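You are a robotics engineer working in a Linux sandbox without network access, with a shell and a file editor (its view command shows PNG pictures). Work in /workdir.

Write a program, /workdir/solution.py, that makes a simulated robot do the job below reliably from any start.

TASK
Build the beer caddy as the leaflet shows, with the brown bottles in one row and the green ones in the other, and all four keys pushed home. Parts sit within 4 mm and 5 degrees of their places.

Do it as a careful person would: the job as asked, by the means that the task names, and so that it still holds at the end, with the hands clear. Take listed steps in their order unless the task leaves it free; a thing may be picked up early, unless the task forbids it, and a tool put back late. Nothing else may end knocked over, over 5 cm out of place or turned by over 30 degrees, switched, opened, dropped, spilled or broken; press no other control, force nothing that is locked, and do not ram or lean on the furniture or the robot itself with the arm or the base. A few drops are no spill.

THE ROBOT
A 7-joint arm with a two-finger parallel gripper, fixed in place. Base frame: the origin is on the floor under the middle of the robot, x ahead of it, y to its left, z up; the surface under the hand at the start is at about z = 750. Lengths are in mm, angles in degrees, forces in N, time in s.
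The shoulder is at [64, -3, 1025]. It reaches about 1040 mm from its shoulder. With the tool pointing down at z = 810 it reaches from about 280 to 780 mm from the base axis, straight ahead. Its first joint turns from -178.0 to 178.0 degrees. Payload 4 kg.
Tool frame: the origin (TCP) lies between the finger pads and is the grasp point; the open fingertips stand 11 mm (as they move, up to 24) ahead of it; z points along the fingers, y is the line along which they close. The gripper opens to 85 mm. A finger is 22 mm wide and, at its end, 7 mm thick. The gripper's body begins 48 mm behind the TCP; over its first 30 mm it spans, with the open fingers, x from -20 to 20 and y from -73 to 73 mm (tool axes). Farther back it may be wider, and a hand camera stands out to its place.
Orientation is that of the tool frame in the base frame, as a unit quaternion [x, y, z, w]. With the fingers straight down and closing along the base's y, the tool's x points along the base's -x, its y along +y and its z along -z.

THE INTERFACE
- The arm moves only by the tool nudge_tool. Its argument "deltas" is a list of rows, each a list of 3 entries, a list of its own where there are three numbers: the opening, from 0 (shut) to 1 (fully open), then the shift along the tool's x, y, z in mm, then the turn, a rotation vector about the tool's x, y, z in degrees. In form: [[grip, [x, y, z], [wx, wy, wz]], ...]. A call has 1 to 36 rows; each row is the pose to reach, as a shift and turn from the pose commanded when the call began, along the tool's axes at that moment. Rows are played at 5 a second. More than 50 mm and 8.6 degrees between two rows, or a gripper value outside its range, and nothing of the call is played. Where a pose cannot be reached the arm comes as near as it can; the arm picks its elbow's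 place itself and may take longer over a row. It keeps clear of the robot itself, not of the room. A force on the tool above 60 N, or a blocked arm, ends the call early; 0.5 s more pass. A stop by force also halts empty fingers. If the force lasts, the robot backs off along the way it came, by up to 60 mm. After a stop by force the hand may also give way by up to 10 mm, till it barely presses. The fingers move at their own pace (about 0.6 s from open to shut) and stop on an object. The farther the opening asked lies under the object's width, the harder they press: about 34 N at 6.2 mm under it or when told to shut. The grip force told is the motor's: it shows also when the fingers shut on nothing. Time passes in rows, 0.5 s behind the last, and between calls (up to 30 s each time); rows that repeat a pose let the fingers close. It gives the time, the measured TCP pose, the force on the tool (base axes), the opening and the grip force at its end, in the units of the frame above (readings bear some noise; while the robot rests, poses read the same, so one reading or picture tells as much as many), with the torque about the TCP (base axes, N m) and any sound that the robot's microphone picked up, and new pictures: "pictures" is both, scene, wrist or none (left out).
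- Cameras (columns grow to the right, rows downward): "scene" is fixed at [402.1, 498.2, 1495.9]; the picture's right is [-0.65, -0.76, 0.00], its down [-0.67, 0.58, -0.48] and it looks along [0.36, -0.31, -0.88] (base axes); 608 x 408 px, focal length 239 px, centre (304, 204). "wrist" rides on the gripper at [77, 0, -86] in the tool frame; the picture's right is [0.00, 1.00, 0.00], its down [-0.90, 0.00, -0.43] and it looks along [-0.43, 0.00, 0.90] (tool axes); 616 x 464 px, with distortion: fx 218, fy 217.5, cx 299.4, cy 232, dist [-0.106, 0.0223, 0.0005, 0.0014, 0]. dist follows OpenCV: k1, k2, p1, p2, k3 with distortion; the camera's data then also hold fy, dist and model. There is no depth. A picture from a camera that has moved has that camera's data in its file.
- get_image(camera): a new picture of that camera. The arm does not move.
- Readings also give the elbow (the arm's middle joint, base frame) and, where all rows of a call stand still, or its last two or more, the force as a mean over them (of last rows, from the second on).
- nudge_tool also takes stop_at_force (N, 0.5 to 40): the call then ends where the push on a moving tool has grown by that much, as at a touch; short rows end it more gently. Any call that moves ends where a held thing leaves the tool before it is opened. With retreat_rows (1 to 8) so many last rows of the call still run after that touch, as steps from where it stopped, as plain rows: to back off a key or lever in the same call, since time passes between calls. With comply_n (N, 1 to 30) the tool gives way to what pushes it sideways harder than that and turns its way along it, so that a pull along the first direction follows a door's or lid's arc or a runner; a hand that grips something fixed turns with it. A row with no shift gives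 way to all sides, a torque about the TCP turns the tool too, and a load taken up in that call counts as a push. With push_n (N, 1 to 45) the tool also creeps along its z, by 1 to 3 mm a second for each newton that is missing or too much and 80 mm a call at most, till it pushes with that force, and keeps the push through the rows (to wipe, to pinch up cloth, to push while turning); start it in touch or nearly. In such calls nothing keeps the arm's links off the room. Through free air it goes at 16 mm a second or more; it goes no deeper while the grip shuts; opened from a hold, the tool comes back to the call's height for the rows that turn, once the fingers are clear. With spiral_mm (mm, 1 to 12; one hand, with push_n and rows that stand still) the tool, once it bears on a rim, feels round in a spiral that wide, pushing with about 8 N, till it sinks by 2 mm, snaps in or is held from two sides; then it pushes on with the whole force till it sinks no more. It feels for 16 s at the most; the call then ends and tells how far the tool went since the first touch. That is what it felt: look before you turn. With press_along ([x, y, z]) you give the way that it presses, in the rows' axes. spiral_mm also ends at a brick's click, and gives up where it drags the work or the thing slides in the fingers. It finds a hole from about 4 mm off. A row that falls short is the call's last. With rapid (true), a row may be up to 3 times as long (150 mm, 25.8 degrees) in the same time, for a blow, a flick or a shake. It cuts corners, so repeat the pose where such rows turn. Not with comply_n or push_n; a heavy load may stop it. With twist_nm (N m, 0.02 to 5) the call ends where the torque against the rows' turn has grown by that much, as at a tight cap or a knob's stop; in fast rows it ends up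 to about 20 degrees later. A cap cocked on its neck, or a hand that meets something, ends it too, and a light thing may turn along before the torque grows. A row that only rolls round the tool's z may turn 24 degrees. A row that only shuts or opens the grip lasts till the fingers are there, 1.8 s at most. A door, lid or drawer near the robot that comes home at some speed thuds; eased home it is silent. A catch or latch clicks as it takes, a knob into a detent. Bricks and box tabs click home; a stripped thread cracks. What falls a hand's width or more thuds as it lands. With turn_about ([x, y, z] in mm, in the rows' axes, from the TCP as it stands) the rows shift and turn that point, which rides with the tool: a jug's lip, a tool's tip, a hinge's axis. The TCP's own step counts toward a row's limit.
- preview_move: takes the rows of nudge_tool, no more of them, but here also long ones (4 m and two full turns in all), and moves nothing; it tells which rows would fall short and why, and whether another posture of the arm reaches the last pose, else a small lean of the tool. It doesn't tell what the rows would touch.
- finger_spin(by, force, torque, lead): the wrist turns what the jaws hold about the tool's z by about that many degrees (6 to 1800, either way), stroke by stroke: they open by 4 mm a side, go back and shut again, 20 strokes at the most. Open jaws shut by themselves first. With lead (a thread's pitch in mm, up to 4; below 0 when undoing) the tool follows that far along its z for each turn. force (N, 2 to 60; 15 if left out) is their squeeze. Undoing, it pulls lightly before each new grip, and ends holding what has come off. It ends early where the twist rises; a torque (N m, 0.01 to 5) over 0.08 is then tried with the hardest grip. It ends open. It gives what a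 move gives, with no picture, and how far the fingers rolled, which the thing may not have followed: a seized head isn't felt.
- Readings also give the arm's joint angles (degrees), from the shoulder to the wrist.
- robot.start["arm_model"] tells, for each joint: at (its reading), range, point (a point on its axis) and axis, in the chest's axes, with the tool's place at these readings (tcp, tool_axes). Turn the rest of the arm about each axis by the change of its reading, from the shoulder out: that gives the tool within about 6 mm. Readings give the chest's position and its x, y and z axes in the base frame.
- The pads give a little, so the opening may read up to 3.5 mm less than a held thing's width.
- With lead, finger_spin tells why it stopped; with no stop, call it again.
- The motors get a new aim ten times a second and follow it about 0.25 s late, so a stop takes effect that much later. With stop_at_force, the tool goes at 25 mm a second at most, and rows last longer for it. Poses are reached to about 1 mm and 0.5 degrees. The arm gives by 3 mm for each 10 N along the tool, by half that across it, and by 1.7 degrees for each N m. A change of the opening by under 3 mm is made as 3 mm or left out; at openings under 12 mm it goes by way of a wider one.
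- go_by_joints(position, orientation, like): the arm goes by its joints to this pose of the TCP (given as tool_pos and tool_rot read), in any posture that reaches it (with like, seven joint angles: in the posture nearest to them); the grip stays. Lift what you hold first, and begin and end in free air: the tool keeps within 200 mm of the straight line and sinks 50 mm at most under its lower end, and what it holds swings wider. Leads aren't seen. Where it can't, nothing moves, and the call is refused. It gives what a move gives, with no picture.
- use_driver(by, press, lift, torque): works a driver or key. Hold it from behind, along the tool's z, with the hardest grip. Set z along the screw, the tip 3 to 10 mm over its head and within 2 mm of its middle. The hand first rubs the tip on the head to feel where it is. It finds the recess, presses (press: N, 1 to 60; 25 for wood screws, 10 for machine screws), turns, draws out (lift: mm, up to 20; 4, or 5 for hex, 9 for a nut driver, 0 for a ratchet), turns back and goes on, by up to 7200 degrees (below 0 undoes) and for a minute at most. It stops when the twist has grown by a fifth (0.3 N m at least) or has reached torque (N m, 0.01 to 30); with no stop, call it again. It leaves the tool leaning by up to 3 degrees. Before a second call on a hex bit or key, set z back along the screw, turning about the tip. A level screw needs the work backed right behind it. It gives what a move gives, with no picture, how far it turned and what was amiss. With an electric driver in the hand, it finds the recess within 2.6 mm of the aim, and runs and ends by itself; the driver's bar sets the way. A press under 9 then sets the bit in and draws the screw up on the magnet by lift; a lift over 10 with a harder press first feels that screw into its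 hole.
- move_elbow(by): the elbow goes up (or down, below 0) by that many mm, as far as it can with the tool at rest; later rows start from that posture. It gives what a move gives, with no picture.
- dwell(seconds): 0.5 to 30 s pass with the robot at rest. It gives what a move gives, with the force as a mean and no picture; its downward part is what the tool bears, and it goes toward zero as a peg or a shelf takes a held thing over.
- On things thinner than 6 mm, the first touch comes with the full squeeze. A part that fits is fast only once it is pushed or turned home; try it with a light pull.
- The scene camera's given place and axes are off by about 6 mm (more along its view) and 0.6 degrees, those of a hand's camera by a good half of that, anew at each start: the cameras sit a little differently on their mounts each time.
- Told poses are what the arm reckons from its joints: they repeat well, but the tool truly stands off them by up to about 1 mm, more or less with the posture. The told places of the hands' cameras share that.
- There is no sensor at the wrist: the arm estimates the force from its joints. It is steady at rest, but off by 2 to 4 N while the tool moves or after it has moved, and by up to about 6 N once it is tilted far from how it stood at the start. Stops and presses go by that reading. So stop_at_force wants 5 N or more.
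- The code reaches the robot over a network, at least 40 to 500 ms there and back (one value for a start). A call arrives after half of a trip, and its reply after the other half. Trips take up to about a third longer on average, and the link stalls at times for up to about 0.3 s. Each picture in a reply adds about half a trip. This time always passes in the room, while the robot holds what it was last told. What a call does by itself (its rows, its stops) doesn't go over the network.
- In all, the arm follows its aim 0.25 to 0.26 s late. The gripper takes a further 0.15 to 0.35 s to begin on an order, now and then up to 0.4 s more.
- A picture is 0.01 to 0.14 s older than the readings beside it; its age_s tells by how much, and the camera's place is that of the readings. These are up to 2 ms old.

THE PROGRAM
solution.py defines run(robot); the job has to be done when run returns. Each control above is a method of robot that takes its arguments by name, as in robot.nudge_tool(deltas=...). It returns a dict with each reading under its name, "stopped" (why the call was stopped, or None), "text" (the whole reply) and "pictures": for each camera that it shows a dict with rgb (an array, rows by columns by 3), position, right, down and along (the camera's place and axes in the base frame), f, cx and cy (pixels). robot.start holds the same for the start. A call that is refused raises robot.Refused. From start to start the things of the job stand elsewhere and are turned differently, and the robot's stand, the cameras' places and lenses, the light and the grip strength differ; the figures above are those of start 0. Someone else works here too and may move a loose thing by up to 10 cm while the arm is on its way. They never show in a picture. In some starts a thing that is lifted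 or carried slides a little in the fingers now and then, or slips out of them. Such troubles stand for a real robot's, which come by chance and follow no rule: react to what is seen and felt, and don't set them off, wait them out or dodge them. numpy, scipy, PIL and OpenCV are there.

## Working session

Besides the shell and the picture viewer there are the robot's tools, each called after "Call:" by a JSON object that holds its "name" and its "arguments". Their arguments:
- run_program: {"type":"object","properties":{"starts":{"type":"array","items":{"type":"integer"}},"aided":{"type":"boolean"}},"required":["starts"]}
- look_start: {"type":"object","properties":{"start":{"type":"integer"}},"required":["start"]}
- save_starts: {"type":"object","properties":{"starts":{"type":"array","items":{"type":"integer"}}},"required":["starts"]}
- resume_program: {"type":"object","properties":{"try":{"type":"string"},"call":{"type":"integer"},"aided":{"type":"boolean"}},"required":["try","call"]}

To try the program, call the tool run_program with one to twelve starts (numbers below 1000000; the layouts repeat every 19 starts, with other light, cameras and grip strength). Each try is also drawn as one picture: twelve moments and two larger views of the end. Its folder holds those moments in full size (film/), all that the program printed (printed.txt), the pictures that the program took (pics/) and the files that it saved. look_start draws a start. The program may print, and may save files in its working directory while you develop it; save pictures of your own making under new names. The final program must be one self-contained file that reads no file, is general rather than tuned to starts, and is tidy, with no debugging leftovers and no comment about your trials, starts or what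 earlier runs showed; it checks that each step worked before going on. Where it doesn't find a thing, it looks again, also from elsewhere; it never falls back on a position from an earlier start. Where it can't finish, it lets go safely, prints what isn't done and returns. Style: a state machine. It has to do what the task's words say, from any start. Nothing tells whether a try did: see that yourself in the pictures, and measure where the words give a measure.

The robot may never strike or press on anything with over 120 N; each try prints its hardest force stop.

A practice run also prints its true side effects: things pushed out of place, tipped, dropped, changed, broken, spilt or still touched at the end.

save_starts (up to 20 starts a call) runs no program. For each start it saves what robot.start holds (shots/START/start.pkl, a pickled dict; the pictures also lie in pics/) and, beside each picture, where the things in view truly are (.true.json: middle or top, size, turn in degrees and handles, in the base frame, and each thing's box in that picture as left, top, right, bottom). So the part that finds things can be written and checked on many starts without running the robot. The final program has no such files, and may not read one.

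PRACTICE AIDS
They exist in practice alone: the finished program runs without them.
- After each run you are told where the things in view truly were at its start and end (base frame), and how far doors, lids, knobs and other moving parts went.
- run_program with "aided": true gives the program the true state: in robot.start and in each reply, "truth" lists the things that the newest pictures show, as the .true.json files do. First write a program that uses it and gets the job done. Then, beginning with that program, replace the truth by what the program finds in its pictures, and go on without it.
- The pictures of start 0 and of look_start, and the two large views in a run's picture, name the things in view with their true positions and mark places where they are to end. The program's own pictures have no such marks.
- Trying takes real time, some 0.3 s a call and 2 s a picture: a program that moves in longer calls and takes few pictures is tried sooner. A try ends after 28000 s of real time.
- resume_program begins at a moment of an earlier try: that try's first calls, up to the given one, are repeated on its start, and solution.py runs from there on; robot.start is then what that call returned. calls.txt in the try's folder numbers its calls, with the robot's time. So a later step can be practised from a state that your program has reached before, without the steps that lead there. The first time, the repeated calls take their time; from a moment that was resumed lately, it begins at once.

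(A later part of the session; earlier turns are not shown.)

```bash
cd /workdir && cat src/g_plan.py
```

```text
# ---------------------------------------------------------------- planning

STANDOFF = 50.0
LIFT = 45.0
FAR = 30.0
EYE = (77.0, 0.0, -86.0)


class Space:
    """The table and a list of bodies, to keep things clear of."""

    def __init__(self, bodies):
        self.bodies = [(shape, inv(T)) for shape, T in bodies]
        corners = [carry(T, shape.corners) for shape, T in bodies]
        self.low = np.array([c.min(0) for c in corners]).reshape(-1, 3)
        self.high = np.array([c.max(0) for c in corners]).reshape(-1, 3)

    def clearance(self, points, enough=FAR, table=True):
        """The least distance of the points from anything, up to `enough`."""
        low, high = points.min(0), points.max(0)
        least = min(enough, low[2] - TABLE) if table else enough
        for index in np.flatnonzero(np.all((self.low < high + least) & (self.high > low - least), 1)):
            shape, back = self.bodies[index]
            local = carry(back, points)
            near = np.all((local > shape.low - least) & (local < shape.high + least), 1)
            if near.any():
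                least = min(least, shape.distance(local[near]).min())
            if least < 0:
                break
        return least

    def hand_clearance(self, poses, opening, enough=FAR, least=0.0):
        """The hand's and the forearm's clearance along some poses; the search ends once it is under `least`."""
        for T in poses:
            enough = self.clearance(carry(T, hand_points(opening)), enough)
            if enough >= least and T[2, 3] - HAND_LENGTH * T[2, 2] < TABLE + 380:
                forearm = np.linspace(T[:3, 3] - HAND_LENGTH * T[:3, 2], posture(T)[2], 8)[:6]
                enough = self.clearance(forearm, enough + 75) - 75
            if enough < least:
                break
        return enough


class Step:
    """A part's way to where it is let go: in the caddy's frame if that is a seat, else in the base frame.

    The robot takes a look at way[-3], and the last leg is straight. `entries` are the distances from the way's end
    at which the part has to slip into something. A joined way begins where the part is.
    """

    def __init__(self, kind, title, way, entries=(), seat=None, grasps=None, joined=False):
        self.grasps, self.joined = grasps or kind.grasps, joined
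        self.kind, self.title, self.way, self.entries, self.seat = kind, title, way, entries, seat
        self.along = (way[-1] - way[-2])[:3, 3] / norm((way[-1] - way[-2])[:3, 3])

    def placed(self, caddy, sway=0.0):
        return self.way if self.seat is None else [caddy @ swayed(self.seat, sway) @ inv(self.seat) @ T for T in self.way]


def rest_step(kind, pose):
    return Step(kind, "set down the " + kind.name, [raised(pose, dz) for dz in (45, 18, 6, 0)])


def return_step(kind, pose):
    """Takes a part back to where it came from, which may be a slot."""
    return Step(kind, "put back the " + kind.name, [raised(pose, dz) for dz in (60, 34, 28, 0)], [22, 14])


def leaflet_jobs():
    """The jobs in the leaflet's order. Each is a list of alternative steps, of which one has to be done."""
    def seated(kind, title, way, entries, *more):
        return Step(kind, title, way, entries, way[-1], *more)

    def end(spin):
        way = [turn(z=spin) @ flat(x, 0, z, 90) for x, z in ((158, 62), (150, 12), (147, 0), (102, 0))]
        return [seated(end_kind, "end", way, [40])]

    def key(title, spin, z):
        seat = turn(z=spin) @ shift(115.4, 0, z - 22)
        return [seated(key_kind, title, [seat @ shift(x, 0, z) for x, z in ((22, 55), (3, 30), (0, 25), (0, 0))], [22])]

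    def side(sign):
        way = [shift(0, sign * y, z) for y, z in ((90, 150), (67.5, 124), (67.5, 119), (67.5, 35))]
        return [seated(side_kind, "side", way, [80, 40])]

    def short(x):
        """It leans away from the end and is let go a little early, which keeps the knuckles off the end."""
        leaning = shift(x, 0, 78) @ turn(y=-2.4 * np.sign(x)) @ shift(z=-78)
        way = [flat(0.3 * x, 0, z, 90) for z in (215, 135)] + [leaning @ flat(0, 0, z, 90) for z in (124, 119, 36)]
        return [Step(short_kind, "short divider", way, [79, 20], flat(x, 0, 26, 90))]

    def bottle(kind, x, y):
        way = [shift(0.5 * x, 1.3 * y, z) for z in (240, 135)] + [shift(x, y, z) for z in (124, 119, 26)]
        return [seated(kind, kind.name, way, [89, 60])]

    def handle(title, stations, entry, *more):
        """It goes half way in, till it lies balanced in the first end, and is then taken anew between the ends."""
        return [seated(handle_kind, title, [turn(z=spin) @ shift(x, 0, 238.1) for x in stations], [entry], *more)
                for spin in (0, 180)]

    long_way = [flat(0, 0, 285, 20), flat(0, 0, 50, 20), shift(z=36), shift(z=30), shift(z=21)]
    return ([end(0), end(180), key("floor key", 0, 26), key("floor key", 180, 26), side(1), side(-1),
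             [seated(long_kind, "long divider", long_way, [5])], short(32.2), short(-32.2)]
            + [bottle(kind, x, y) for kind, y in zip(BOTTLES, (33, -33)) for x in (65.6, -65.6, 0)]
            + [handle("handle into one end", (280, 254, 248, 102), 142, BEHIND_MIDDLE),
               handle("handle into the other end", (102, 50, 44, 0), 40, NEAR_TIP, True),
               key("handle key", 0, 254), key("handle key", 180, 254)])


def strain(poses, room, clearance, wanted):
    """What speaks against working at these tool poses."""
    lean = np.degrees(np.arccos(-poses[0][2, 2]))
    return (lean / 40) ** 2 + 3 * ramp(room, 35, 0) ** 2 + 4 * ramp(clearance, wanted, 1) ** 2


def nearest_first(pose, grasp, spins, roll):
    """The symmetries under which the arm reaches a part, those with the most upright and relaxed hand first. With
    each come a bound on its cost, and the cost of rolling the last joint there from `roll`, if that is given."""
    offers = []
    for spin in spins:
        T = pose @ spin @ grasp.hold
        room = reach_room([T]) if T[2, 2] < 0.05 else -1
        if room > 2:
            rolling = 0.0 if roll is None else ((posture(T)[1] - roll) / 110) ** 2
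            offers.append((strain([T], room, FAR, 9) + rolling, rolling, spin))
    return sorted(offers, key=lambda offer: offer[0])


def best_hold(kind, way, grasp, space, spins, tight=None, roll=None):
    """The best (cost, symmetry) for holding a part by a grasp along a way, and for the open hand at the way's end.
    `tight` is the least clearance that will do, if not the usual one."""
    best, usual = (np.inf, None), 1.5 if kind in (key_kind, short_kind) else 2.5
    tight = tight or usual
    if grasp in BY_THE_NECK and tilt_of(way[-1]) > 30:
        return best
    for bound, rolling, spin in nearest_first(way[-1], grasp, spins, roll):
        if bound >= best[0]:
            break
        held = [T @ spin @ grasp.hold for T in reversed(way)]
        away = [held[0] @ shift(z=-back) for back in np.linspace(0, STANDOFF, 5)]
        clearance = space.hand_clearance(away[:1], grasp.opening, 9, tight)
        room = reach_room(away[:0:-1] + held) if clearance >= tight else -1
        if room > 2:
            clearance = space.hand_clearance(away[1:], grasp.opening, clearance, tight)
            clearance = space.hand_clearance(held, grasp.width, clearance, tight)
            cost = strain(held, room, clearance, 3 * usual) + rolling
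            if clearance >= tight and cost < best[0]:
                best = cost, spin
    return best


def lift_way(pose):
    """A loose part's way up from where it is, last pose first."""
    return [raised(pose, dz) for dz in (LIFT, 30, 15, 0)]


class Holds:
    """The grasps that work along a way, found as they are asked for. allowed(grasp, symmetry) rules some out."""

    def __init__(self, kind, way, space, allowed, tight=None):
        self.kind, self.way, self.space, self.allowed, self.tight, self.known = kind, way, space, allowed, tight, {}

    def best(self, grasp, roll=None):
        spins = [spin for spin in self.kind.symmetries if self.allowed(grasp, spin)]
        return best_hold(self.kind, self.way, grasp, self.space, spins, self.tight, roll)

    def __call__(self, grasp):
        if grasp not in self.known:
            self.known[grasp] = self.best(grasp)
        return self.known[grasp]


def shared_grasp(places, bound=np.inf):
    """The cheapest (cost, grasp) that works at all of some places, given as Holds."""
    best = bound, None
    for grasp in sorted(places[0].kind.grasps, key=lambda g: g.cost):
        cost = grasp.cost
        if cost >= best[0]:
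            break
        for holds in sorted(places, key=lambda holds: grasp not in holds.known):
            cost += holds(grasp)[0] if cost < best[0] else 0
        if cost < best[0]:
            best = cost, grasp
    return best


def step_holds(step, caddy, space):
    """A key goes in by a firm grasp, with the camera on the outer side, where it sees the hole."""
    def allowed(grasp, spin):
        if step.seat is not None and step.kind is key_kind:
            return not grasp.rough and carry(spin @ grasp.hold, EYE)[0] > 30
        return grasp in step.grasps and (spin is step.kind.symmetries[0] or not step.joined)

    return Holds(step.kind, chain(step.placed(caddy), 16), space, allowed)


def on_bare_table(world, points):
    return world.table.distance(points).max() < -9


WORK_ZONE = Shape([box((-178, 178), (-92, 92), (0, 270)), box((-295, 295), (-72, 72), (80, 270))])

TURNING_ROOM = Shape([np.vstack([circle(150, 0), circle(150, 30)])])


def within(zone, pose, things, margin=0.0):
    """The things that reach into a shape, or come that near to it."""
    space = Space([(zone, pose)])
    return [t for t in things if space.clearance(carry(t.pose, t.shape.surface), margin + 1, False) < margin]


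def choose_site(world, jobs):
    """A place for the caddy at which the awkward steps can be done, with few things in the way."""
    movable = world.small()
    bodies = world.bodies([world.floor] + movable)
    space, offers = Space(bodies), []
    plan = box(np.linspace(-165, 165, 34), np.linspace(-92, 92, 19), [12])
    middle = (carry(world.rack, (0, 66, 0))[1] + carry(world.tray, (0, -80, 0))[1]) / 2
    for x, y, yaw in box(range(370, 621, 25), middle + np.arange(-60, 61, 15), range(0, 180, 10)):
        site = flat(x, y, TABLE, yaw)
        across = abs(wrap(yaw - bearing((x, y)) - 90, 180))
        clearance = space.clearance(carry(site, plan), 30, False) if across < 65 else 0
        if clearance > 5 and on_bare_table(world, carry(site, plan)):
            offers.append((2 * ramp(clearance, 30, 5) ** 2 + (across / 40) ** 2 + ((x - 490) / 120) ** 2
                           + 2 * len(within(WORK_ZONE, site, movable)), site))
    best, tried = (np.inf, None), 0
    for cost, site in sorted(offers, key=lambda offer: offer[0]):
        for index in (2, 3, 0, 1, 15, 17, 18):
            if cost < best[0]:
                built = [(FLOOR, site)] + [(job[0].kind.shape, site @ job[0].seat) for job in jobs[:index] if job is not jobs[15]]
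                there = Space((bodies if index < 15 else world.fixtures()) + built)
                cost += min(shared_grasp([step_holds(step, site, there)])[0] for step in jobs[index])
        best = min(best, (cost, site), key=lambda offer: offer[0])
        tried += best[1] is not None
        if tried > 20:
            break
    return best[1]


def floor_slides(world):
    """Steps that take the floor to the site just over the table, as it may tip in the fingers. Returns those with
    the fewest small things in their way, and the things in the way of the first."""
    floor, small, offers = world.floor, world.small(), []
    space = Space(world.bodies([floor] + small))
    for site in (world.site @ spin for spin in floor_kind.symmetries):
        for x, y, share in [(0, 0, 0.5)] + [*box((0, -35, 35), (0, -20, 20), (0, 1))]:
            middle = shift(x, y) @ blend(floor.pose, site, [share])[0]
            turns = [shift(*(middle - T)[:3, 3]) @ T for T in (floor.pose, site)] * bool(share != 0.5)
            way = [raised(T, 5) for T in chain([floor.pose, *turns, site], 15)]
            swept = carry_all(np.array(way), FLOOR.surface[::3])
            gaps = [space.clearance(points, 9, False) for points in swept]
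            if min(gaps) >= min(gaps[0], gaps[-1], 6) - 1 and on_bare_table(world, np.array(way)[:, :3, 3]):
                touched = [t for t in small if Space([(t.shape, t.pose)]).clearance(swept.reshape(-1, 3), 9, False) < 8]
                step = Step(floor_kind, "slide the floor", [floor.pose] + way + [raised(site, 4.9), site], joined=True)
                offers.append((len(touched), len(way) - min(gaps), step, touched))
    offers.sort(key=lambda offer: offer[:2])
    return [step for count, _, step, _ in offers[:4] if count == offers[0][0]], offers[0][3] if offers else []


class Transfer:
    """One move of a part. At both ends the tool's pose is the part's pose, times a symmetry, times the grasp.

    `home` is where the part came from, `origin` its seat there if it had one, and `exit` the first shift that frees it.
    """

    def __init__(self, thing, step, grasp, source, target):
        self.thing, self.step, self.grasp = thing, step, grasp
        self.put = target(grasp)[1]
        roll = posture(target.way[-1] @ self.put @ grasp.hold)[1]
        self.take = inv(thing.pose) @ source.way[-1] @ source.best(grasp, roll)[1]
        self.home, self.origin, self.exit = None, thing.seat, LIFT * UP * (not step.joined)
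        self.attempts = self.retakes = 0


def free_spots(world, thing, count=14):
    """Roomy places on the bare table, outside the work zone."""
    space = Space(world.bodies([thing]) + [(WORK_ZONE, world.site)] + [(TURNING_ROOM, world.site)] * world.astray())
    radius = 25 + thing.shape.radius / 2
    offers, ring = [], np.vstack([circle(r, z) for r in (0, radius) for z in (5, thing.shape.high[2] / 2)])
    for spot in box(range(280, 781, 25), range(-650, 651, 25), [TABLE]):
        if 330 < norm(spot[:2]) < 770 and on_bare_table(world, spot + ring) and not world.doubted(spot, 80):
            clearance = space.clearance(spot + ring, 100, False)
            if clearance > 0:
                offers.append((abs(norm(spot[:2]) - 540) / 150 + norm(spot - thing.middle) / 600 - clearance / 40, spot))
    spots = []
    for _, spot in sorted(offers, key=lambda offer: offer[0]):
        if len(spots) < count and all(norm(spot - other) > 65 for other in spots):
            spots.append(spot)
    return spots


def rest_steps(thing, spot):
    """Steps that stand or lay a part down at a spot."""
    kind, steps = thing.kind, []
    rests = [(np.eye(4), 1 if kind in BOTTLES else 180)]
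    if tilt_of(thing.pose) > 45 or kind is key_kind:
        rests += [(turn(y=90), 360)] * (kind in BOTTLES or kind is key_kind)
        rests += [(turn(x=90), 360)] * (kind not in BOTTLES and bool(abs(thing.pose[2, 1]) > 0.5))
    for rest, period in rests:
        corners = carry(rest, kind.shape.corners)
        centred = shift(*-carry(rest, kind.shape.centre)[:2], -corners[:, 2].min()) @ rest
        steps += [rest_step(kind, flat(*spot, bearing(spot) + yaw) @ centred) for yaw in range(0, period, 45)]
    return steps


def squared(thing):
    """The nearest pose in which a leaning part would rest on a face."""
    axis = np.abs(thing.pose[2, :3]).argmax()
    up = thing.pose[:3, axis] * np.sign(thing.pose[2, axis])
    about = np.cross(up, UP)
    pivot = shift(*thing.middle)
    return pivot @ turn(*about / max(norm(about), 1e-9) * np.degrees(np.arccos(min(up[2], 1)))) @ inv(pivot) @ thing.pose


def plan_transfer(world, things, steps, shunned=(), roughly=False):
    """The best move of one of the things along one of the steps; else a move to a stopover on the way there.

    `shunned` lists (thing, grasp) that are not to be tried again. As a last resort, a part is taken roughly: as if it
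    rested on a face, and with fingers that may graze things.
    """
    def first_move(source, goals, stopovers, depth, bound):
        best = bound, None
        for tried, group in enumerate(stopovers if depth else [goals]):
            for step, target in group:
                cost, grasp = shared_grasp([source, target], best[0])
                if grasp and depth:
                    cost += first_move(target, goals, [group], depth - 1, best[0] - cost)[0]
                if cost < best[0] - 1e-6:
                    best = cost, (step, grasp, source, target)
            if best[1] and tried > 3:
                break
        return best

    def options(thing):
        space, pose = Space(world.bodies([thing])), squared(thing) if roughly else thing.pose

        def targets(ways):
            return [(step, step_holds(step, world.floor.pose, space)) for step in ways
                    if step.seat is not None or space.clearance(carry(step.way[-1], thing.shape.surface), 9, False) > 3]

        def allowed(grasp, spin):
            return (thing, grasp) not in shunned and grasp.rough >= roughly and (
                spin is thing.kind.symmetries[0] or not steps[0].joined)

        source = Holds(thing.kind, lift_way(pose), space, allowed, -1.0 if roughly else None)
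        return source, targets(steps), functools.cache(lambda: [targets(rest_steps(thing, spot))
                                                                for spot in free_spots(world, thing)])

    known, best = {thing: options(thing) for thing in things}, (np.inf, None)
    for depth in range(1 if steps[0].joined else 3):
        for thing, (source, goals, stopovers) in known.items():
            cost, move = first_move(source, goals, stopovers() if depth else [], depth, best[0])
            if move:
                best = cost, Transfer(thing, *move)
        if best[1]:
            return best[1]
    return None if roughly else plan_transfer(world, things, steps, shunned, True)


def viewpoint(world, arm, thing, earlier, distances, pitches=(0, 25)):
    """A tool pose that shows a thing well, from another side than the earlier views."""
    space, others = Space(world.bodies()), world.bodies([thing])
    points = carry(thing.pose, thing.shape.surface[::len(thing.shape.surface) // 25])
    offers = []
    for heading, distance, pitch in itertools.product(range(0, 360, 30), distances, pitches):
        T = hand_pose(thing.middle, heading, pitch) @ shift(*-carry(arm.camera.place, distance * np.array([0, -0.2, 0.98])))
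        if reach_room([T]) > 8 and space.hand_clearance([T], FULL_OPENING, FAR, FAR) >= FAR:
            eye = carry(T, arm.camera.place[:3, 3])
            hidden = np.any([shape.hides(carry(inv(P), eye), carry(inv(P), points)) for shape, P in others], 0).mean()
            sight = (eye - thing.middle) / distance
            apart = min([1.0] + [norm(sight - (v.eye - thing.middle) / norm(v.eye - thing.middle)) for v in earlier])
            offers.append((6 * hidden + distance / 100 + abs(posture(T)[1] - arm.roll) / 120 - 4 * apart, T))
    return min(offers, key=lambda offer: offer[0])[1] if offers else None


def via_poses(ends, count, steady):
    """Poses for a roadmap: above and behind its ends, and scattered over the way between them. Steady ones hardly
    lean otherwise than the ends do, so that a load hangs still."""
    chance = np.random.default_rng(int(100 * np.abs(ends[0]).sum()) + count)
    for T in ends:
        yield from (raised(T, dz) for dz in (30, 65, 105, 145, 185, 230, 280))
        yield from (T @ shift(z=-back) for back in (30, 70))
    for _ in range(count):
        T, other = ends[::chance.choice((1, -1))]
        point = T[:3, 3] + chance.choice((0, 0, 1)) * chance.uniform() * (other[:3, 3] - T[:3, 3])
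        wild = chance.uniform()
        point[:2] *= 1 + chance.uniform() * (470 / norm(point[:2]) - 1)
        point += wild * chance.normal(0, 40, 3) + chance.uniform(20, 330) * UP
        heading = wild ** 2 * chance.normal(0, 90)
        toward = turn(z=heading) @ other if steady else hand_pose(point, bearing(T[:3, 1]) - 90 + heading)
        outward = np.cross(point, UP) / norm(point[:2]) * wild * chance.uniform(0, 14 if steady else 35)
        via = turn(*outward) @ blend(T, toward, [np.clip(chance.uniform(-steady, 2), 0, 1)])[0]
        via[:3, 3] = point
        yield via


def roadmap_route(start, roll, goal, clearance, lowest, margin, count, steady):
    """Searches a roadmap of about `count` poses for rows that keep a margin, or what there is of it near the ends.
    High ways are preferred."""
    def wanted(T):
        return min([margin] + [gap - 1.5 + 0.15 * norm(T[:2, 3] - end[:2, 3]) for end, gap in gaps])

    def clear(T):
        return clearance(T, wanted(T), wanted(T)) >= wanted(T)

    @functools.cache
    def stretch(i, j):
        for winding in (0, 1, -1):
            if reach_room([nodes[i]] + leg(nodes[i], nodes[j], 40, winding), rolls[i]) >= 0:
                poses = leg(nodes[i], nodes[j], 0.7 * margin, winding, margin / 5)
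                if not all(map(clear, poses[2::4] + poses[0::4] + poses[1::2])):
                    return None
                pace = 16 + 24 * ramp(min(map(wanted, poses)), 5, 20)
                return leg(nodes[i], nodes[j], pace, winding, 2 + pace / 7) + [nodes[j]]
        return None

    gaps = [(T, clearance(T, FAR, -np.inf)) for T in (start, goal)]
    nodes = [start, goal] + [T for T in via_poses((start, goal), count, steady) if reach_room([T]) > 4 and clear(T)]
    rolls = [roll] + [posture(T)[1] for T in nodes[1:]]
    places = np.array([np.r_[T[:2, 3], 1.5 * angle, T[2, 3], 150 * T[:3, 2]] for T, angle in zip(nodes, rolls)])
    heights = np.array([lowest(T) for T in nodes])
    risk = 6 * ramp(np.minimum(heights[:, None], heights), TABLE + 295, TABLE + 50)
    lengths = 40 + norm(places[:, None] - places) + risk * np.maximum(norm(places[:, None, :3] - places[:, :3]) - 60, 0)
    for _ in range(4 * count):
        before, path = csgraph.dijkstra(lengths, indices=0, return_predecessors=True)[1], [1]
        while path[0] > 0:
            path.insert(0, int(before[path[0]]))
        if path[0] < 0:
            break
        blocked = next((pair for pair in zip(path, path[1:]) if stretch(*pair) is None), None)
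        if blocked is None:
            return [T for pair in zip(path, path[1:]) for T in stretch(*pair)]
        lengths[blocked] = 0
    return None


def route(start, roll, goal, space, opening, load=None):
    """Rows from one tool pose to another that keep the hand, and the points of its load, clear of everything.
    They come in two stages: a brisk one, and the last one down among the things."""
    def clearance(T, enough, least):
        enough = space.hand_clearance([T], opening, enough, least)
        return enough if load is None or enough < least else space.clearance(carry(T, load), enough)

    def lowest(T):
        return carry(T, hand_points(opening) if load is None else load)[:, 2].min()

    bulky = load is not None and np.ptp(load, axis=0).max() > 100
    efforts = [(40, 50, True), (22, 60, True), (14, 120, True)] if bulky else [(22, 60, False)]
    for effort in efforts + [(14, 120, False), (7, 200, False)]:
        rows = roadmap_route(start, roll, goal, clearance, lowest, *effort)
        if rows:
            heights = np.array([lowest(T) for T in [start] + rows])
            last_high = np.flatnonzero(heights > min(TABLE + (290 if bulky else 215), heights.max() - 10))[-1]
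            return rows[:last_high], rows[last_high:]
    return None
```

```bash
cd /workdir && sed -n 1,270p src/h_job.py
```

```text
# ---------------------------------------------------------------- the job

SURVEY = [hand_pose(point, heading) for point, heading in (
    ((430, -280, 1130), -125), ((450, 0, 1130), -90), ((430, 330, 1130), -50), ((430, 470, 1110), -75),
    ((540, 330, 1080), 205), ((600, 60, 1080), 180), ((470, 180, 1130), 105), ((470, -150, 1130), 75))]
LOOKOUT = 1130.0
HEADROOM = Shape([box((230, 1100), (-750, 750), (TABLE, TABLE + 280))])
CLOSE_BY = (200, 250, 310, 380)
PATIENCE = 12
END_PLAY = 4.0
GUIDING_OPENING = 8.0


class Trouble(Exception):
    """Something did not go as planned."""


class Job:
    """The state machine. Each state is a method that returns the next state, or None at the end."""

    def __init__(self, robot):
        self.arm, self.world, self.jobs = Arm(robot), World(), leaflet_jobs()
        self.done = 0
        self.transfer = self.last = self.steps = self.held = self.sighting = None
        self.way_out, self.shunned, self.troubles, self.moves = [], [], 0, 0

    def run(self, state):
        while state:
            try:
                state = state()
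            except (Trouble, self.arm.robot.Refused) as trouble:
                print("Trouble:", trouble)
                self.troubles += 1
                state = self.recover if self.troubles < PATIENCE + 3 else None
        if self.done < len(self.jobs):
            print("Not done:", ", ".join(job[0].title for job in self.jobs[self.done:]))

    # ------------------------------------------------------------ moving and looking

    def stages(self, goal, space=None):
        """A free way to a pose: rows, each lot with its options."""
        arm, load, carried = self.arm, None, []
        if self.held is not None:
            carried = [self.transfer.thing]
            load = carry(self.held, carried[0].shape.surface)
        self.way_out = []
        found = route(arm.aim, arm.roll, goal, space or Space(self.world.bodies(carried)), int(round(arm.width)), load)
        if found is None:
            raise Trouble("there is no free way")
        return [(rows, options) for rows, options in zip(found, ({}, {"stop_at_force": 20})) if rows]

    def drive(self, rows, options):
        for lot in np.array_split(rows, len(rows) // 20 + 1):
            if not self.arm.play([*lot, lot[-1]], free=True, **options):
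                raise Trouble("the arm was stopped on its way")
            self.arm.lift_elbow()

    def travel(self, goal, space=None):
        for stage in self.stages(goal, space):
            self.drive(*stage)

    def guarded(self, *goals, step=8.0, force=12.0):
        if not self.arm.move(*goals, step=step, stop_at_force=force, free=True):
            raise Trouble("the hand touched something")

    def look_at(self, thing, count, distances, earlier=()):
        views = list(earlier)
        for _ in range(count):
            goal = viewpoint(self.world, self.arm, thing, views, distances)
            if goal is not None:
                self.travel(goal)
                views.append(self.arm.view())
        return views

    def way(self):
        """The tool's poses that take the held part along its step."""
        transfer, world = self.transfer, self.world
        return [T @ transfer.put @ inv(self.held) for T in transfer.step.placed(world.floor.pose, world.sway)]

    def heading(self):
        """The direction of the step's last leg."""
        gate, end = self.way()[-2:]
        return (end - gate)[:3, 3] / norm((end - gate)[:3, 3])

    def short_of(self, goal, along):
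        return (goal[:3, 3] - self.arm.pose[:3, 3]) @ along

    def touch(self, goal, along, force=7.0):
        """Goes to a pose and a little beyond, till something bears the tool. Returns how far beyond that was."""
        push = self.arm.give(force * along)
        for count in (1, 2, 3):
            aim = shift(*count * push) @ goal
            if not self.arm.move(aim, step=3, stop_at_force=force + 9) or self.short_of(aim, along) > 0.45 * push @ along:
                break
        return -self.short_of(goal, along)

    def confirm(self, thing, found, pose):
        """Takes a part's pose from a close look. If that doesn't show it, the robot takes stock anew, once a spot."""
        if found:
            thing.pose = pose
        elif not self.world.doubted(thing.middle):
            self.world.doubts.append(thing.middle)
            self.shunned = [entry for entry in self.shunned if entry[0] is not thing]
            raise Trouble("the " + thing.kind.name + " is not where it was")

    def holding(self):
        return self.held is not None and self.arm.width > 2

    def follow_slide(self, view):
        """Allows for a slide of the part in the fingers, and tells whether there was one."""
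        change, slid, share = self.sighting.follow(view)
        if share < 0.35 and self.transfer.step.seat is not None:
            raise Trouble("the " + self.transfer.thing.kind.name + " has moved in the fingers")
        self.held = change @ self.held
        return slid

    def check_hold(self):
        """A part that has slid so far that the hand can't take it to its seat has to be put back."""
        world, transfer = self.world, self.transfer
        grasp = copy.copy(transfer.grasp)
        grasp.hold = inv(self.held)
        if transfer.step.seat is not None and norm(unscrew(self.held @ transfer.grasp.hold)) > 3:
            way = chain(transfer.step.placed(world.floor.pose, world.sway)[-3:], 16)
            if best_hold(transfer.thing.kind, way, grasp, Space(world.bodies([transfer.thing])), [transfer.put], 0.1)[1] is None:
                transfer.attempts = max(transfer.attempts, 1)
                raise Trouble("the " + transfer.thing.kind.name + " has slid too far in the fingers")

    def measure_hold(self, view, leeway=1.0, pushes=()):
        """Measures just where the part sits in the fingers, and where the caddy is."""
        world = self.world
        fit = fit_hold(view, world, self.transfer.thing, self.held, leeway, pushes)
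        if self.transfer.step.seat is not None:
            if fit.support < 0.35:
                raise Trouble("the caddy is not where it was")
            world.set_caddy(fit.caddy, fit.sway)
        return fit.held

    # ------------------------------------------------------------ states: finding things

    def rise(self):
        """Brings the arm into its usual posture, high over the table."""
        arm = self.arm
        if self.world.floor is None or arm.twisted():
            arm.move(raised(arm.aim, max(0.0, LOOKOUT - arm.aim[2, 3])), stop_at_force=15, free=True)
        if arm.twisted():
            arm.untwist(LOOKOUT)
        return self.survey

    def survey(self):
        """Looks over the whole table; after repeated troubles, from other places each time."""
        world, views, chance = self.world, [], np.random.default_rng(self.troubles)
        for goal in sorted((SURVEY, SURVEY[::-1]), key=lambda poses: abs(posture(poses[0])[1] - self.arm.roll))[0]:
            other = shift(*chance.uniform(-70, 70, 2)) @ goal @ turn(z=chance.uniform(-40, 40))
            goal = other if self.troubles > 1 and reach_room([other]) > 8 else goal
            self.travel(goal, Space([(HEADROOM, np.eye(4))]) if world.floor is None else None)
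            views.append(self.arm.view())
        if world.floor is None:
            balance(views)
            floor = spot_floor(Chart(views))
            floor = None if floor is None else calibrate(views, floor, (9, 6, 4, 3, 2, 2))
            if floor is None:
                raise Trouble("the caddy's floor is not to be seen")
            chart = Chart(views)
            world.rack, world.tray = find_rack(chart), find_tray(chart)
            if world.rack is None or world.tray is None:
                raise Trouble("the rack or the tray is not to be seen")
            world.leaflet, world.table = find_leaflet(chart), find_table(chart)
            world.floor = Thing(floor_kind, floor)
            world.floor.seat = np.eye(4)
            world.things = [world.floor, Thing(handle_kind, world.tray @ HANDLE_REST)]
            world.things += [Thing(kind, world.rack @ T) for kind, T in RACK_SLOTS]
        chart = Chart(views)
        if not locate_caddy(chart, world):
            raise Trouble("the caddy is not to be seen")
        thing = self.transfer and self.transfer.thing
        if thing in world.loose() and thing not in world.small():
            pose = find_panel(chart, world, thing)
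            if pose is None:
                raise Trouble("the " + thing.kind.name + " is not to be seen")
            thing.pose = pose
        take_stock(chart, world)
        for handle in world.built(handle_kind):
            world.set_caddy(world.floor.pose, world.sway + fit_seat(views, world, handle, np.eye(3)[0]).values[0])
        last = self.last
        if last and last.thing.kind is long_kind and last.retakes < 4 and abs(fit_seat(views, world, last.thing, -UP).values[3]) > 5:
            self.transfer, self.last, self.done = last, None, self.done - 1
            return self.verify
        return functools.partial(self.calibrate, views) if world.site is None else self.plan

    def calibrate(self, views):
        world = self.world
        views = self.look_at(world.floor, 4, (230, 280, 330)) + views
        floor = calibrate(views, world.floor.pose, (3, 2, 2), world.bodies([world.floor]))
        if floor is None:
            raise Trouble("the caddy's floor is not where it was")
        world.set_caddy(floor)
        world.site = choose_site(world, self.jobs)
        if world.site is None:
            raise Trouble("there is no room to build in")
        return self.plan

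    # ------------------------------------------------------------ states: moving one part

    def plan(self):
        world, floor = self.world, self.world.floor
        self.moves += 1
        if self.done == len(self.jobs) or self.moves > 2 * PATIENCE:
            return self.finish
        slides, in_the_way = floor_slides(world) if world.astray() else ([], [])
        in_the_way += within(WORK_ZONE, world.site, world.small()) if self.done < 4 else []
        if in_the_way:
            things = in_the_way[:1]
            self.steps = [step for spot in free_spots(world, things[0]) for step in rest_steps(things[0], spot)
                          if things[0].kind is key_kind or tilt_of(step.way[-1]) < 45]
        elif slides:
            things, self.steps = [floor], slides
        else:
            self.steps = self.jobs[self.done]
            things = world.loose(self.steps[0].kind)
            if self.steps[0].kind is handle_kind and not things:
                things = world.built(handle_kind)
                self.steps = [step for step in self.steps if step.way[0][0, 3] * things[0].seat[0, 3] > 0]
        self.transfer = plan_transfer(world, things, self.steps, self.shunned)
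        if self.transfer is None:
            self.shunned = []
            raise Trouble("no way to take a " + self.steps[0].kind.name)
        return self.inspect

    def inspect(self):
        """Keys and lying things get a closer look from two sides."""
        world, thing = self.world, self.transfer.thing
        if thing.kind is key_kind or tilt_of(thing.pose) > 45:
            views, before = self.look_at(thing, 2, CLOSE_BY), thing.pose
            if thing.kind is key_kind:
                score, pose = fit_key(views, world, carry(before, KEY_HEAD))
                if score < 0.7:
                    score, pose = fit_key(self.look_at(thing, 2, CLOSE_BY, views), world, carry(before, KEY_HEAD))
                self.confirm(thing, score > 0.3, pose)
            else:
                fit = refit(views, world, thing)
                self.confirm(thing, fit.found, fit.pose)
            thing.pose = min((thing.pose @ spin for spin in thing.kind.symmetries), key=lambda T: norm(unscrew(inv(before) @ T)[3:]))
            if norm(carry(thing.pose, thing.shape.corners) - carry(before, thing.shape.corners)).max() > 1.5:
                self.transfer = plan_transfer(world, [thing], self.steps, self.shunned)
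                if self.transfer is None:
                    return self.plan
        return self.pick

    def pick(self):
        arm, transfer = self.arm, self.transfer
        thing, grasp = transfer.thing, transfer.grasp
        self.shunned.append((thing, grasp))
        self.travel(thing.pose @ transfer.take @ grasp.hold @ shift(z=-STANDOFF))
        if not transfer.retakes:
            fit = refit([arm.view()], self.world, thing)
            self.confirm(thing, fit.found, fit.pose)
            transfer.home = thing.pose @ transfer.take
        goal = thing.pose @ transfer.take @ grasp.hold
        self.way_out = [goal, goal @ shift(z=-STANDOFF)]
        arm.move(self.way_out[-1], opening=grasp.opening, free=True)
        self.guarded(goal @ shift(z=-12), goal, force=10)
        arm.grip(0)
        if abs(arm.width + 1 - grasp.width) > (7 if grasp.rough else 3.5):
            self.world.doubts.append(thing.middle)
            raise Trouble("the fingers missed the " + thing.kind.name)
        self.shunned.pop()
        if thing.kind is handle_kind:
            thing.seat, self.world.sway = None, 0.0
```

```bash
cd /workdir && sed -n 270,530p src/h_job.py; cat dbg.py
```

```text
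            thing.seat, self.world.sway = None, 0.0
        error = unscrew(inv(arm.pose) @ goal)
        self.held = screw(error * (1, 0, 1, 0, 1, 0)) @ inv(grasp.hold)
        self.sighting = Sighting(arm.view(), thing.kind, self.held, grasp.width, self.world.bodies([thing]))
        self.held = self.sighting.play @ self.held
        if transfer.exit is None:
            self.way_out = self.way()[::-1]
            return self.seat
        self.way_out = [arm.aim, shift(*transfer.exit) @ arm.aim]
        self.guarded(self.way_out[-1], force=25)
        return self.approach if transfer.step.joined else self.carry

    def carry(self):
        """Looks after each stage of the way whether the part has slid, and if so plans the rest anew."""
        if self.transfer.attempts:
            self.follow_slide(self.arm.view())
        stages = self.stages(self.way()[0])
        for _ in range(5):
            self.drive(*stages.pop(0))
            if not (stages and self.transfer.thing.kind is key_kind) and self.follow_slide(self.arm.view()):
                stages = self.stages(self.way()[0])
            if not stages:
                break
        return self.approach

    def approach(self):
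        self.way_out = self.way()[::-1]
        self.guarded(*self.way()[:-2], force=15)
        return self.align

    def align(self):
        for _ in range(4):
            view = self.arm.view()
            self.follow_slide(view)
            self.held = self.measure_hold(view)
            goal = self.way()[-3]
            if norm(unscrew(inv(self.arm.pose) @ goal) * (1, 1, 1, 2, 2, 2)) < 3:
                break
            self.guarded(goal, step=4)
        self.check_hold()
        return self.insert

    def insert(self):
        arm, step = self.arm, self.transfer.step
        self.way_out = self.way()[::-1]
        if step.kind is end_kind and step.seat is not None:
            gate = self.way()[-2]
            self.guarded(raised(gate, 11), step=4)
            self.held = inv(gate) @ raised(gate @ self.held, self.touch(gate, -UP))
        arm.move(self.way()[-2], step=4, stop_at_force=14, free=step.kind is not end_kind)
        for entry in step.entries:
            self.enter(self.heading(), entry)
        return self.seat

    def seat(self):
        """Takes the part the rest of its way. One that binds there is let go, as it would lift the caddy if pulled."""
        world, step = self.world, self.transfer.step
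        end, along = self.way()[-1], self.heading()
        if step.seat is None:
            if self.set_down(along, ()) > 16:
                raise Trouble("something is in the way")
        elif step.kind is end_kind:
            self.push_end(along)
        elif step.kind is handle_kind:
            self.guarded(shift(*END_PLAY * along) @ end, end, step=4, force=9)
        elif step.kind is short_kind:
            self.arm.move(end, step=3, stop_at_force=12, free=True)
        else:
            self.set_down(along, (18, 30) if step.kind is key_kind or self.transfer.retakes else ())
            if step.kind is key_kind and world.built(handle_kind) and self.done == len(self.jobs) - 2:
                self.centre_handle()
        return self.release

    def enter(self, along, entry):
        """Takes the part past a rim. While it catches, the robot looks again and feels round in wider circles.
        The handle is pushed lightly and far, as the ends lean and the whole caddy slides."""
        arm, step = self.arm, self.transfer.step
        force, depth = (7, 12) if step.kind is handle_kind and step.seat is not None else (14, 6)
        u = np.cross(along, (0.6, 0.8, 0.0) if abs(along[2]) > 0.5 else UP)
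        u, v = u / norm(u), np.cross(along, u / norm(u))
        depths = np.arange(entry + 2.0, max(entry - depth - 0.1, 0.9), -1.0)
        for radius in (0.0, 1.2, 2.2, 3.2):
            end = self.way()[-1]
            if not arm.move(shift(*-(entry + 3) * along) @ end, step=5, stop_at_force=force):
                raise Trouble("the part is stuck")
            rows = [shift(*-depth * along + radius * (i < 9) * (np.cos(1.4 * i) * u + np.sin(1.4 * i) * v)) @ end
                    for i, depth in enumerate(depths)]
            inside = shift(*-depths[-1] * along) @ end
            if arm.play(rows + [inside], stop_at_force=force) and self.short_of(inside, along) < 1.8:
                return
            if not self.holding():
                break
            arm.move(shift(*-(entry + 5) * along) @ end, step=4, free=True)
            self.held = self.measure_hold(arm.view(), 0.5, (4, -4, 8, -8))
        raise Trouble("the part does not go in")

    def set_down(self, along, pushes):
        """Lowers the part till it is borne, then pushes with each of some forces while it is short of its place.
        Returns how far short it has stopped."""
        arm, end = self.arm, self.way()[-1]
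        if arm.move(shift(*-5 * along) @ end, step=4, stop_at_force=12):
            self.touch(end, along)
        for force in pushes:
            if self.short_of(end, along) > 2:
                self.touch(end, along, force)
        short = self.short_of(end, along)
        self.held = inv(end) @ shift(*short * along) @ end @ self.held
        arm.move(self.way()[-1])
        return short

    def push_end(self, along):
        """Slides an end home in short pushes, and looks each time how far the floor has given way. Where it binds,
        the fingers let it settle on the table."""
        arm, floor = self.arm, self.world.floor
        start, gap = floor.middle, self.short_of(self.way()[-1], along)
        for _ in range(12):
            arm.move(shift(*min(2.5, 8 - gap) * along) @ self.way()[-1], step=4, stop_at_force=16)
            self.measure_hold(arm.view(), 0.5, (4, -4, 8, -8))
            before, gap = gap, self.short_of(self.way()[-1], along)
            if gap < 0.6 or norm(floor.middle - start) > 15:
                break
            if gap > before - min(4, before / 2):
                arm.grip(self.transfer.grasp.width + 6)
                arm.grip(0)

    def centre_handle(self):
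        """Pushes the handle by its first key, till that bears on the end and the other hole is free."""
        world = self.world
        if abs(world.sway) > 0.8:
            inward = -np.sign(self.transfer.step.seat[0, 3]) * world.floor.pose[:3, 0]
            world.set_caddy(world.floor.pose, 0.0)
            self.arm.move(shift(*END_PLAY * inward) @ self.way()[-1], step=2, stop_at_force=8)
            self.arm.move(self.way()[-1], step=2)

    def release(self):
        """The long divider is wobbly in its groove, so the fingers guide it as they leave."""
        arm, transfer = self.arm, self.transfer
        thing, step = transfer.thing, transfer.step
        if not self.holding():
            raise Trouble("the " + thing.kind.name + " has slipped out")
        arm.grip(max(transfer.grasp.opening, 16))
        if step.kind is long_kind and step.seat is not None:
            arm.grip(GUIDING_OPENING)
        if step.seat is None:
            rest, pose = step.way[-1] @ transfer.put, arm.pose @ self.held
            thing.pose = shift(*(pose - rest)[:2, 3]) @ rest
        else:
            thing.seat = step.seat
            self.world.set_caddy(self.world.floor.pose)
        self.held, self.way_out = None, []
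        arm.move(arm.aim @ shift(z=-STANDOFF), step=8, stop_at_force=15, free=True)
        if step.seat is not None:
            return self.verify
        return self.survey if transfer.attempts else self.plan

    def verify(self):
        """Looks whether the part is in its seat, in doubt from more sides. One that is short of it is pushed on,
        and else put in again."""
        world, transfer = self.world, self.transfer
        thing, step = transfer.thing, transfer.step
        views = [self.arm.view()]
        fit = fit_seat(views, world, thing, step.along)
        if fit.error > 0.55 or fit.share < 0.55 or fit.count < 20:
            views = self.look_at(thing, 2, (260, 330, 400), views)
            fit = fit_seat(views, world, thing, step.along)
        if fit.share < 0.25:
            thing.seat = None
            raise Trouble("the " + thing.kind.name + " is not in its place")
        world.set_caddy(fit.caddy, world.sway + fit.values[0] if thing.kind is handle_kind else fit.sway)
        if thing.kind is long_kind and abs(fit.values[3]) > 5 and transfer.retakes < 4:
            thing.pose = fit.pose
            transfer.retakes += 1
            return self.straighten
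        if fit.error > 0.9 and transfer.retakes < 3:
            gate, end = step.placed(world.floor.pose, world.sway)[-2:]
            in_line = norm(np.cross(fit.values[:3], step.along)) < 3 and norm(fit.values[3:6]) < 8
            thing.seat, thing.pose, transfer.take = None, fit.pose, transfer.put
            transfer.exit = None if in_line and transfer.retakes != 1 else (gate - end)[:3, 3]
            transfer.retakes += 1
            return self.pick
        if thing.kind is handle_kind:
            self.jobs[-2:] = sorted(self.jobs[-2:], key=lambda job: -job[0].seat[0, 3] * world.sway)
        self.done += 1
        self.troubles, self.moves, self.shunned, self.last = 0, 0, [], transfer
        return self.plan

    def straighten(self):
        """Stands up the long divider, which has tipped over in its groove. The hand leans away from the side."""
        arm, transfer, caddy = self.arm, self.transfer, self.world.floor.pose
        side = np.sign(carry(inv(caddy), transfer.thing.middle)[1])
        upright = caddy @ transfer.step.seat @ transfer.put @ transfer.grasp.hold
        beside = caddy @ shift(0, 20 * side, 68) @ turn(x=10 * side) @ shift(z=-62) @ inv(caddy) @ upright
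        self.travel(beside @ shift(z=-30))
        self.way_out = [upright, beside, beside @ shift(z=-30)]
        arm.grip(34)
        self.guarded(beside, upright, step=5)
        arm.grip(0)
        self.held = inv(transfer.grasp.hold)
        return self.release

    # ------------------------------------------------------------ states: troubles, and the end

    def recover(self):
        """Backs out. A part that is still held is tried once more, then put back; else the robot takes stock anew."""
        arm, transfer = self.arm, self.transfer
        way_out, self.way_out = chain(self.way_out or [arm.aim, raised(arm.aim, 15)], 5), []
        dropped_in = False
        if not self.holding():
            if self.held is not None and transfer.step.seat is not None:
                dropped_in = norm((arm.pose - self.way()[-1])[:2, 3]) < 15
                way_out = chain([arm.aim, arm.aim @ shift(z=-STANDOFF)], 5) if dropped_in else way_out
            self.held = None
            if arm.opening == 0:
                arm.grip(max(transfer.grasp.opening, 16))
        nearest = np.argmin([norm((T - arm.pose)[:3, 3]) for T in way_out])
        arm.move(*way_out[nearest:], step=6, stop_at_force=30, free=True)
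        if dropped_in:
            transfer.thing.seat = transfer.step.seat
            self.world.set_caddy(self.world.floor.pose)
            return self.verify
        if not self.holding():
            self.held = None
            return self.rise if self.troubles < PATIENCE else self.finish
        if transfer.step.joined:
            transfer.thing.seat = transfer.origin
            return self.let_go
        transfer.attempts += 1
        if transfer.attempts > 4 or self.troubles > PATIENCE:
            return self.let_go
        if transfer.attempts == 2:
            self.shunned += [(transfer.thing, transfer.grasp)] * (self.troubles > 3)
            transfer.step, transfer.put = return_step(transfer.thing.kind, transfer.home), np.eye(4)
        return self.carry

    def let_go(self):
        """Lowers a part that can't be put anywhere till something bears it, and opens."""
        arm = self.arm
        if not self.transfer.step.joined:
            arm.move(raised(arm.aim, TABLE - arm.aim[2, 3]), step=5, stop_at_force=8)
        arm.grip(max(self.transfer.grasp.opening, 16))
        self.transfer.thing.pose, self.held = arm.pose @ self.held, None
        arm.move(arm.aim @ shift(z=-STANDOFF), step=8, stop_at_force=15, free=True)
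        return self.rise if self.troubles < PATIENCE else self.finish

    def finish(self):
        self.troubles = PATIENCE + 2
        self.travel(SURVEY[1])
        return None


def run(robot):
    job = Job(robot)
    job.run(job.rise)


# ================= dev only
import pickle as _pk, time as _time, os as _os, traceback as _tb, io as _io
np.set_printoptions(precision=1, suppress=True, linewidth=200)
RESUME = None
STOP = None
_G = globals()
_LOG = []
def _registry():
    reg = {}
    for n, v in list(_G.items()):
        if isinstance(v, (Shape, Kind)) or (isinstance(v, type) and v.__module__ == Job.__module__): reg[n] = v
        if isinstance(v, Kind):
            for i, g in enumerate(v.grasps): reg['%s#%d' % (n, i)] = g
    return reg
_REG = _registry(); _IDS = {id(v): n for n, v in _REG.items()}
class _P(_pk.Pickler):
    def persistent_id(self, o):
        if isinstance(o, _Robot): return 'robot'
        if isinstance(o, View): return 'none'
        return _IDS.get(id(o))
class _U(_pk.Unpickler):
    def persistent_load(self, n): return _R[0] if n == 'robot' else None if n == 'none' else _REG[n]
_R = [None]; _J = [None]; _SEEN = set()
class _Robot:
    def __init__(s, r, n=0): s.r, s.n, s.start, s.Refused, s.truth, s.t = r, n, r.start, r.Refused, None, 0
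    def __getattr__(s, name):
        f = getattr(s.r, name)
        def call(**k):
            out = f(**k); s.n += 1; s.t = out.get('time', s.t)
            if 'truth' in out and name == 'get_image': s.truth = out['truth']
            if name == 'move_elbow': _F.write('   #%d rows elbow %.0f p %s q %s\n' % (s.n, k['by'], np.array(out['tool_pos']), np.round(out['joint angles']).astype(int)))
            if name == 'nudge_tool':
                extra = {a: b for a, b in out.items() if not a.startswith('joints allow') and a not in ('stops so far', 'mean force', 'stopped', 'text', 'time', 'tool_pos', 'tool_rot', 'ft_force', 'ft_torque', 'gripper_width', 'finger_force', 'joint angles', 'elbow', 'chest position', 'chest axes', 'pictures', 'truth')}
                _F.write('   #%d rows %d sf %s p %s F %s w %.1f q %s\n' % (s.n, len(k['deltas']), k.get('stop_at_force'), np.array(out['tool_pos']), np.array(out['ft_force']), out['gripper_width'], np.round(out['joint angles']).astype(int)))
                if out['stopped'] or extra: _say('   #%d STOP' % s.n, (out['stopped'] or '')[:60], {a: b for a, b in extra.items() if a not in (out['stopped'] or '')} or '', np.array(out['ft_force']))
            return out
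        return call
_F = open('detail.txt', 'w', buffering=1)
def _say(*a):
    _F.write(' '.join(map(str, a)) + '\n')
def _truth(kind, pose):
    tr = _R[0].truth
    if not tr: return ''
    tr = tr['things'] if isinstance(tr, dict) else tr
    c = carry(pose, kind.shape.centre); word = {'brown bottle': 'amber', 'green bottle': 'bottle'}.get(kind.name, kind.name)
    m = [t for t in tr if word in t['name'] and 'centre' in t]
    if not m: return 'T?'
    t = min(m, key=lambda t: norm(t['centre'] - c))
    if kind in BOTTLES and norm(t['centre'] - c) > 45: return 'T?'
    return 'T-est %s yaw %s tilt %s/%.1f' % ((t['centre'] - c) @ pose[:3, :3], '-' if kind in BOTTLES else '%.1f' % wrap(t['yaw'] - yaw_of(pose), 90), t['tilt'], tilt_of(pose))
_view0 = Arm.view
def _view(self):
    v = _view0(self); v.n = _R[0].n; job = _J[0]; tr = _R[0].truth
    if tr and job and job.world.site is not None:
        mine = [carry(v.tool @ job.held if job.held is not None and t is job.transfer.thing else t.pose, t.shape.centre) for t in job.world.things]
        for t in (tr['things'] if isinstance(tr, dict) else tr):
            if 'centre' in t and any(k in t['name'] for k in ('caddy', 'divider', 'key', 'ale bottle')) and norm(np.array(mine) - t['centre']).min() > 4 and (t['name'], tuple(t['centre'])) not in _SEEN:
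                _SEEN.add((t['name'], tuple(t['centre']))); _say('   UNEXPECTED', t['name'], t['centre'], 'yaw', t['yaw'], 'tilt', t['tilt'], 'off %.0f' % norm(np.array(mine) - t['centre']).min())
    return v
Arm.view = _view
def _rec(name, views, things):
    _LOG.append(dict(name=name, views=[(v.n, v.tool, v.opening) for v in views], told=[v.told[:3,3] for v in views], mount=views[0].camera.mount, gains=views[0].camera.gains, things=[(_IDS[id(s)], T) for s, T in things]))
    return '[%d] %s pic %s' % (len(_LOG) - 1, name, views[-1].n)
def _wrap(name, report):
    f = _G[name]
    def g(*a, **k):
        t = _time.process_time(); r = f(*a, **k)
        try: _say('  ', report(r, *a, **k), '(%.1fs)' % (_time.process_time() - t))
        except Exception: _say(_tb.format_exc())
        return r
    _G[name] = g
_wrap('refit', lambda f, views, w, th: '%s %s d %s sh %.2f n %d %s' % (_rec('refit', views, [(th.shape, f.pose)] + w.bodies([th])), th.kind.name, f.values, f.share, f.count, _truth(th.kind, f.pose)))
_wrap('fit_hold', lambda f, v, w, th, held, *a: '%s xzp %s cad %s sh %.2f n %d sup %.2f %s | %s' % (_rec('hold', [v], [(th.shape, v.tool @ f.held)] + [(t.shape, f.caddy @ swayed(t.seat, f.sway)) for t in w.built() if t is not th]), f.values[[0, 2, 4]], f.values[6:11], f.share, f.count, f.support, _truth(th.kind, v.tool @ f.held), _truth(floor_kind, f.caddy).split(' yaw')[0]))
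_follow0 = Sighting.follow
def _follow(s, v):
    t = _time.process_time(); r = _follow0(s, v); job = _J[0]; kind = job.transfer.thing.kind; P = v.tool @ r[0] @ job.held
    out = _rec('slide', [v], [(kind.shape, P)]); _LOG[-1].update(held=job.held, width=job.transfer.grasp.width)
    _say('  ', '%s %s y %.1f sh %.2f n %d %s (%.1fs)' % (out, 'SLID %s' % s.values[::2] if r[1] else 'still', s.values[1], r[2], len(s.points), _truth(kind, P), _time.process_time() - t)); return r
Sighting.follow = _follow
_wrap('find_panel', lambda r, ch, w, th: '%s %s' % (_rec('panel', ch.views, [(th.shape, th.pose if r is None else r)] + w.bodies([th])), None if r is None else (carry(r, th.shape.centre), _truth(th.kind, r))))
_S0 = Sighting.__init__
def _S1(self, v, kind, held, width, others):
    _S0(self, v, kind, held, width, others); _rec('sight', [v], [(kind.shape, v.tool @ held)] + others)
Sighting.__init__ = _S1
def _seat(f, w, th):
    seat = swayed(th.seat, w.sway if th.kind is handle_kind else f.sway); pv = shift(*carry(seat, th.shape.centre)); return f.caddy @ pv @ screw(f.values[:6]) @ inv(pv) @ seat
_wrap('fit_seat', lambda f, views, w, th, *a: '%s d %s cad %s sh %.2f n %d err %.2f %s' % (_rec('seat', views, [(th.shape, _seat(f, w, th))] + [(t.shape, f.caddy @ swayed(t.seat, f.sway)) for t in w.built() if t is not th]), f.values[:6], f.values[6:11], f.share, f.count, f.error, _truth(th.kind, _seat(f, w, th))))
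_wrap('fit_key', lambda r, views, w, head: '%s score %.2f at %s z %s %s' % (_rec('key', views, [(KEY, r[1])]), r[0], carry(r[1], KEY.centre), np.round(r[1][2, :3] * 100), _truth(key_kind, r[1])))
_wrap('calibrate', lambda r, views, *a: 'mount %s %s' % (np.round(unscrew(views[0].camera.mount), 2).tolist(), None if r is None else (r[:2, 3], round(yaw_of(r), 2), _truth(floor_kind, r))))
_wrap('choose_site', lambda r, *a: 'site %s' % (None if r is None else (r[:2, 3], round(yaw_of(r))),))
_wrap('plan_transfer', lambda r, *a: 'plan %s' % (None if r is None else '%s: %s at %s tilt %d g%d -> %s' % (r.step.title, r.thing.kind.name, r.thing.middle, tilt_of(r.thing.pose), r.thing.kind.grasps.index(r.grasp), r.step.way[-1][:3, 3])))
_wrap('take_stock', lambda r, ch, w: '%s %s' % (_rec('stock', ch.views, w.bodies()), ['%s %d,%d t%d' % (t.kind.name[:5], *t.middle[:2], tilt_of(t.pose)) for t in w.loose()]))
_touch0 = Job.touch
def _touch(self, *a, **k):
    r = _touch0(self, *a, **k); _say('   touch beyond %.1f' % r); return r
Job.touch = _touch
def _save(job, name):
    _os.makedirs('st', exist_ok=True)
    reply = job.arm.reply; job.arm.reply = None
    with open('st/%d_%s.pkl' % (_R[0].n, name), 'wb') as f: _P(f).dump((job, name, _R[0].n))
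    job.arm.reply = reply
def _state(name):
    f = getattr(Job, name)
    def g(self, *a):
        _J[0] = self
        _say('%s  call %d t %.0f real %.0f job %d' % (name.upper(), _R[0].n, _R[0].t, _time.time() - _T0, self.done))
        if name in ('plan', 'carry', 'align', 'insert', 'recover', 'pick', 'finish', 'check'): _save(self, name)
        if STOP is not None and name == 'plan' and self.done >= STOP: return None
        try: return f(self, *a)
        except Trouble as e: _say('TROUBLE', e); raise
    g.__name__ = name; setattr(Job, name, g)
for _n in 'rise survey calibrate plan inspect pick carry approach align insert seat release verify straighten press recover check finish let_go'.split():
    if hasattr(Job, _n): _state(_n)
def run(robot):
    global _T0
    _T0 = _time.time(); _R[0] = _Robot(robot)
    try:
        if RESUME:
            job, name, _R[0].n = _U(_io.BytesIO(__import__('base64').b64decode(RESUME))).load(); job.arm.read(robot.start)
            fresh = Job.__new__(Job); a0 = Arm.__init__; Arm.__init__ = lambda s, r: None; fresh.__init__(None); Arm.__init__ = a0
            for k, v in fresh.__dict__.items(): job.__dict__.setdefault(k, v)
            if name == 'plan' and job.done < 16: job.jobs = fresh.jobs
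            for k, v in World().__dict__.items(): job.world.__dict__.setdefault(k, v)
            job.run(getattr(job, name))
        else:
            job = Job(_R[0]); job.run(job.rise)
        print('END job', job.done, 'calls', _R[0].n, 't %.0f real %.0f' % (_R[0].t, _time.time() - _T0))
    except Exception:
        print(_tb.format_exc()[-900:])
    finally:
        _pk.dump(_LOG, open('log.pkl', 'wb'))
```

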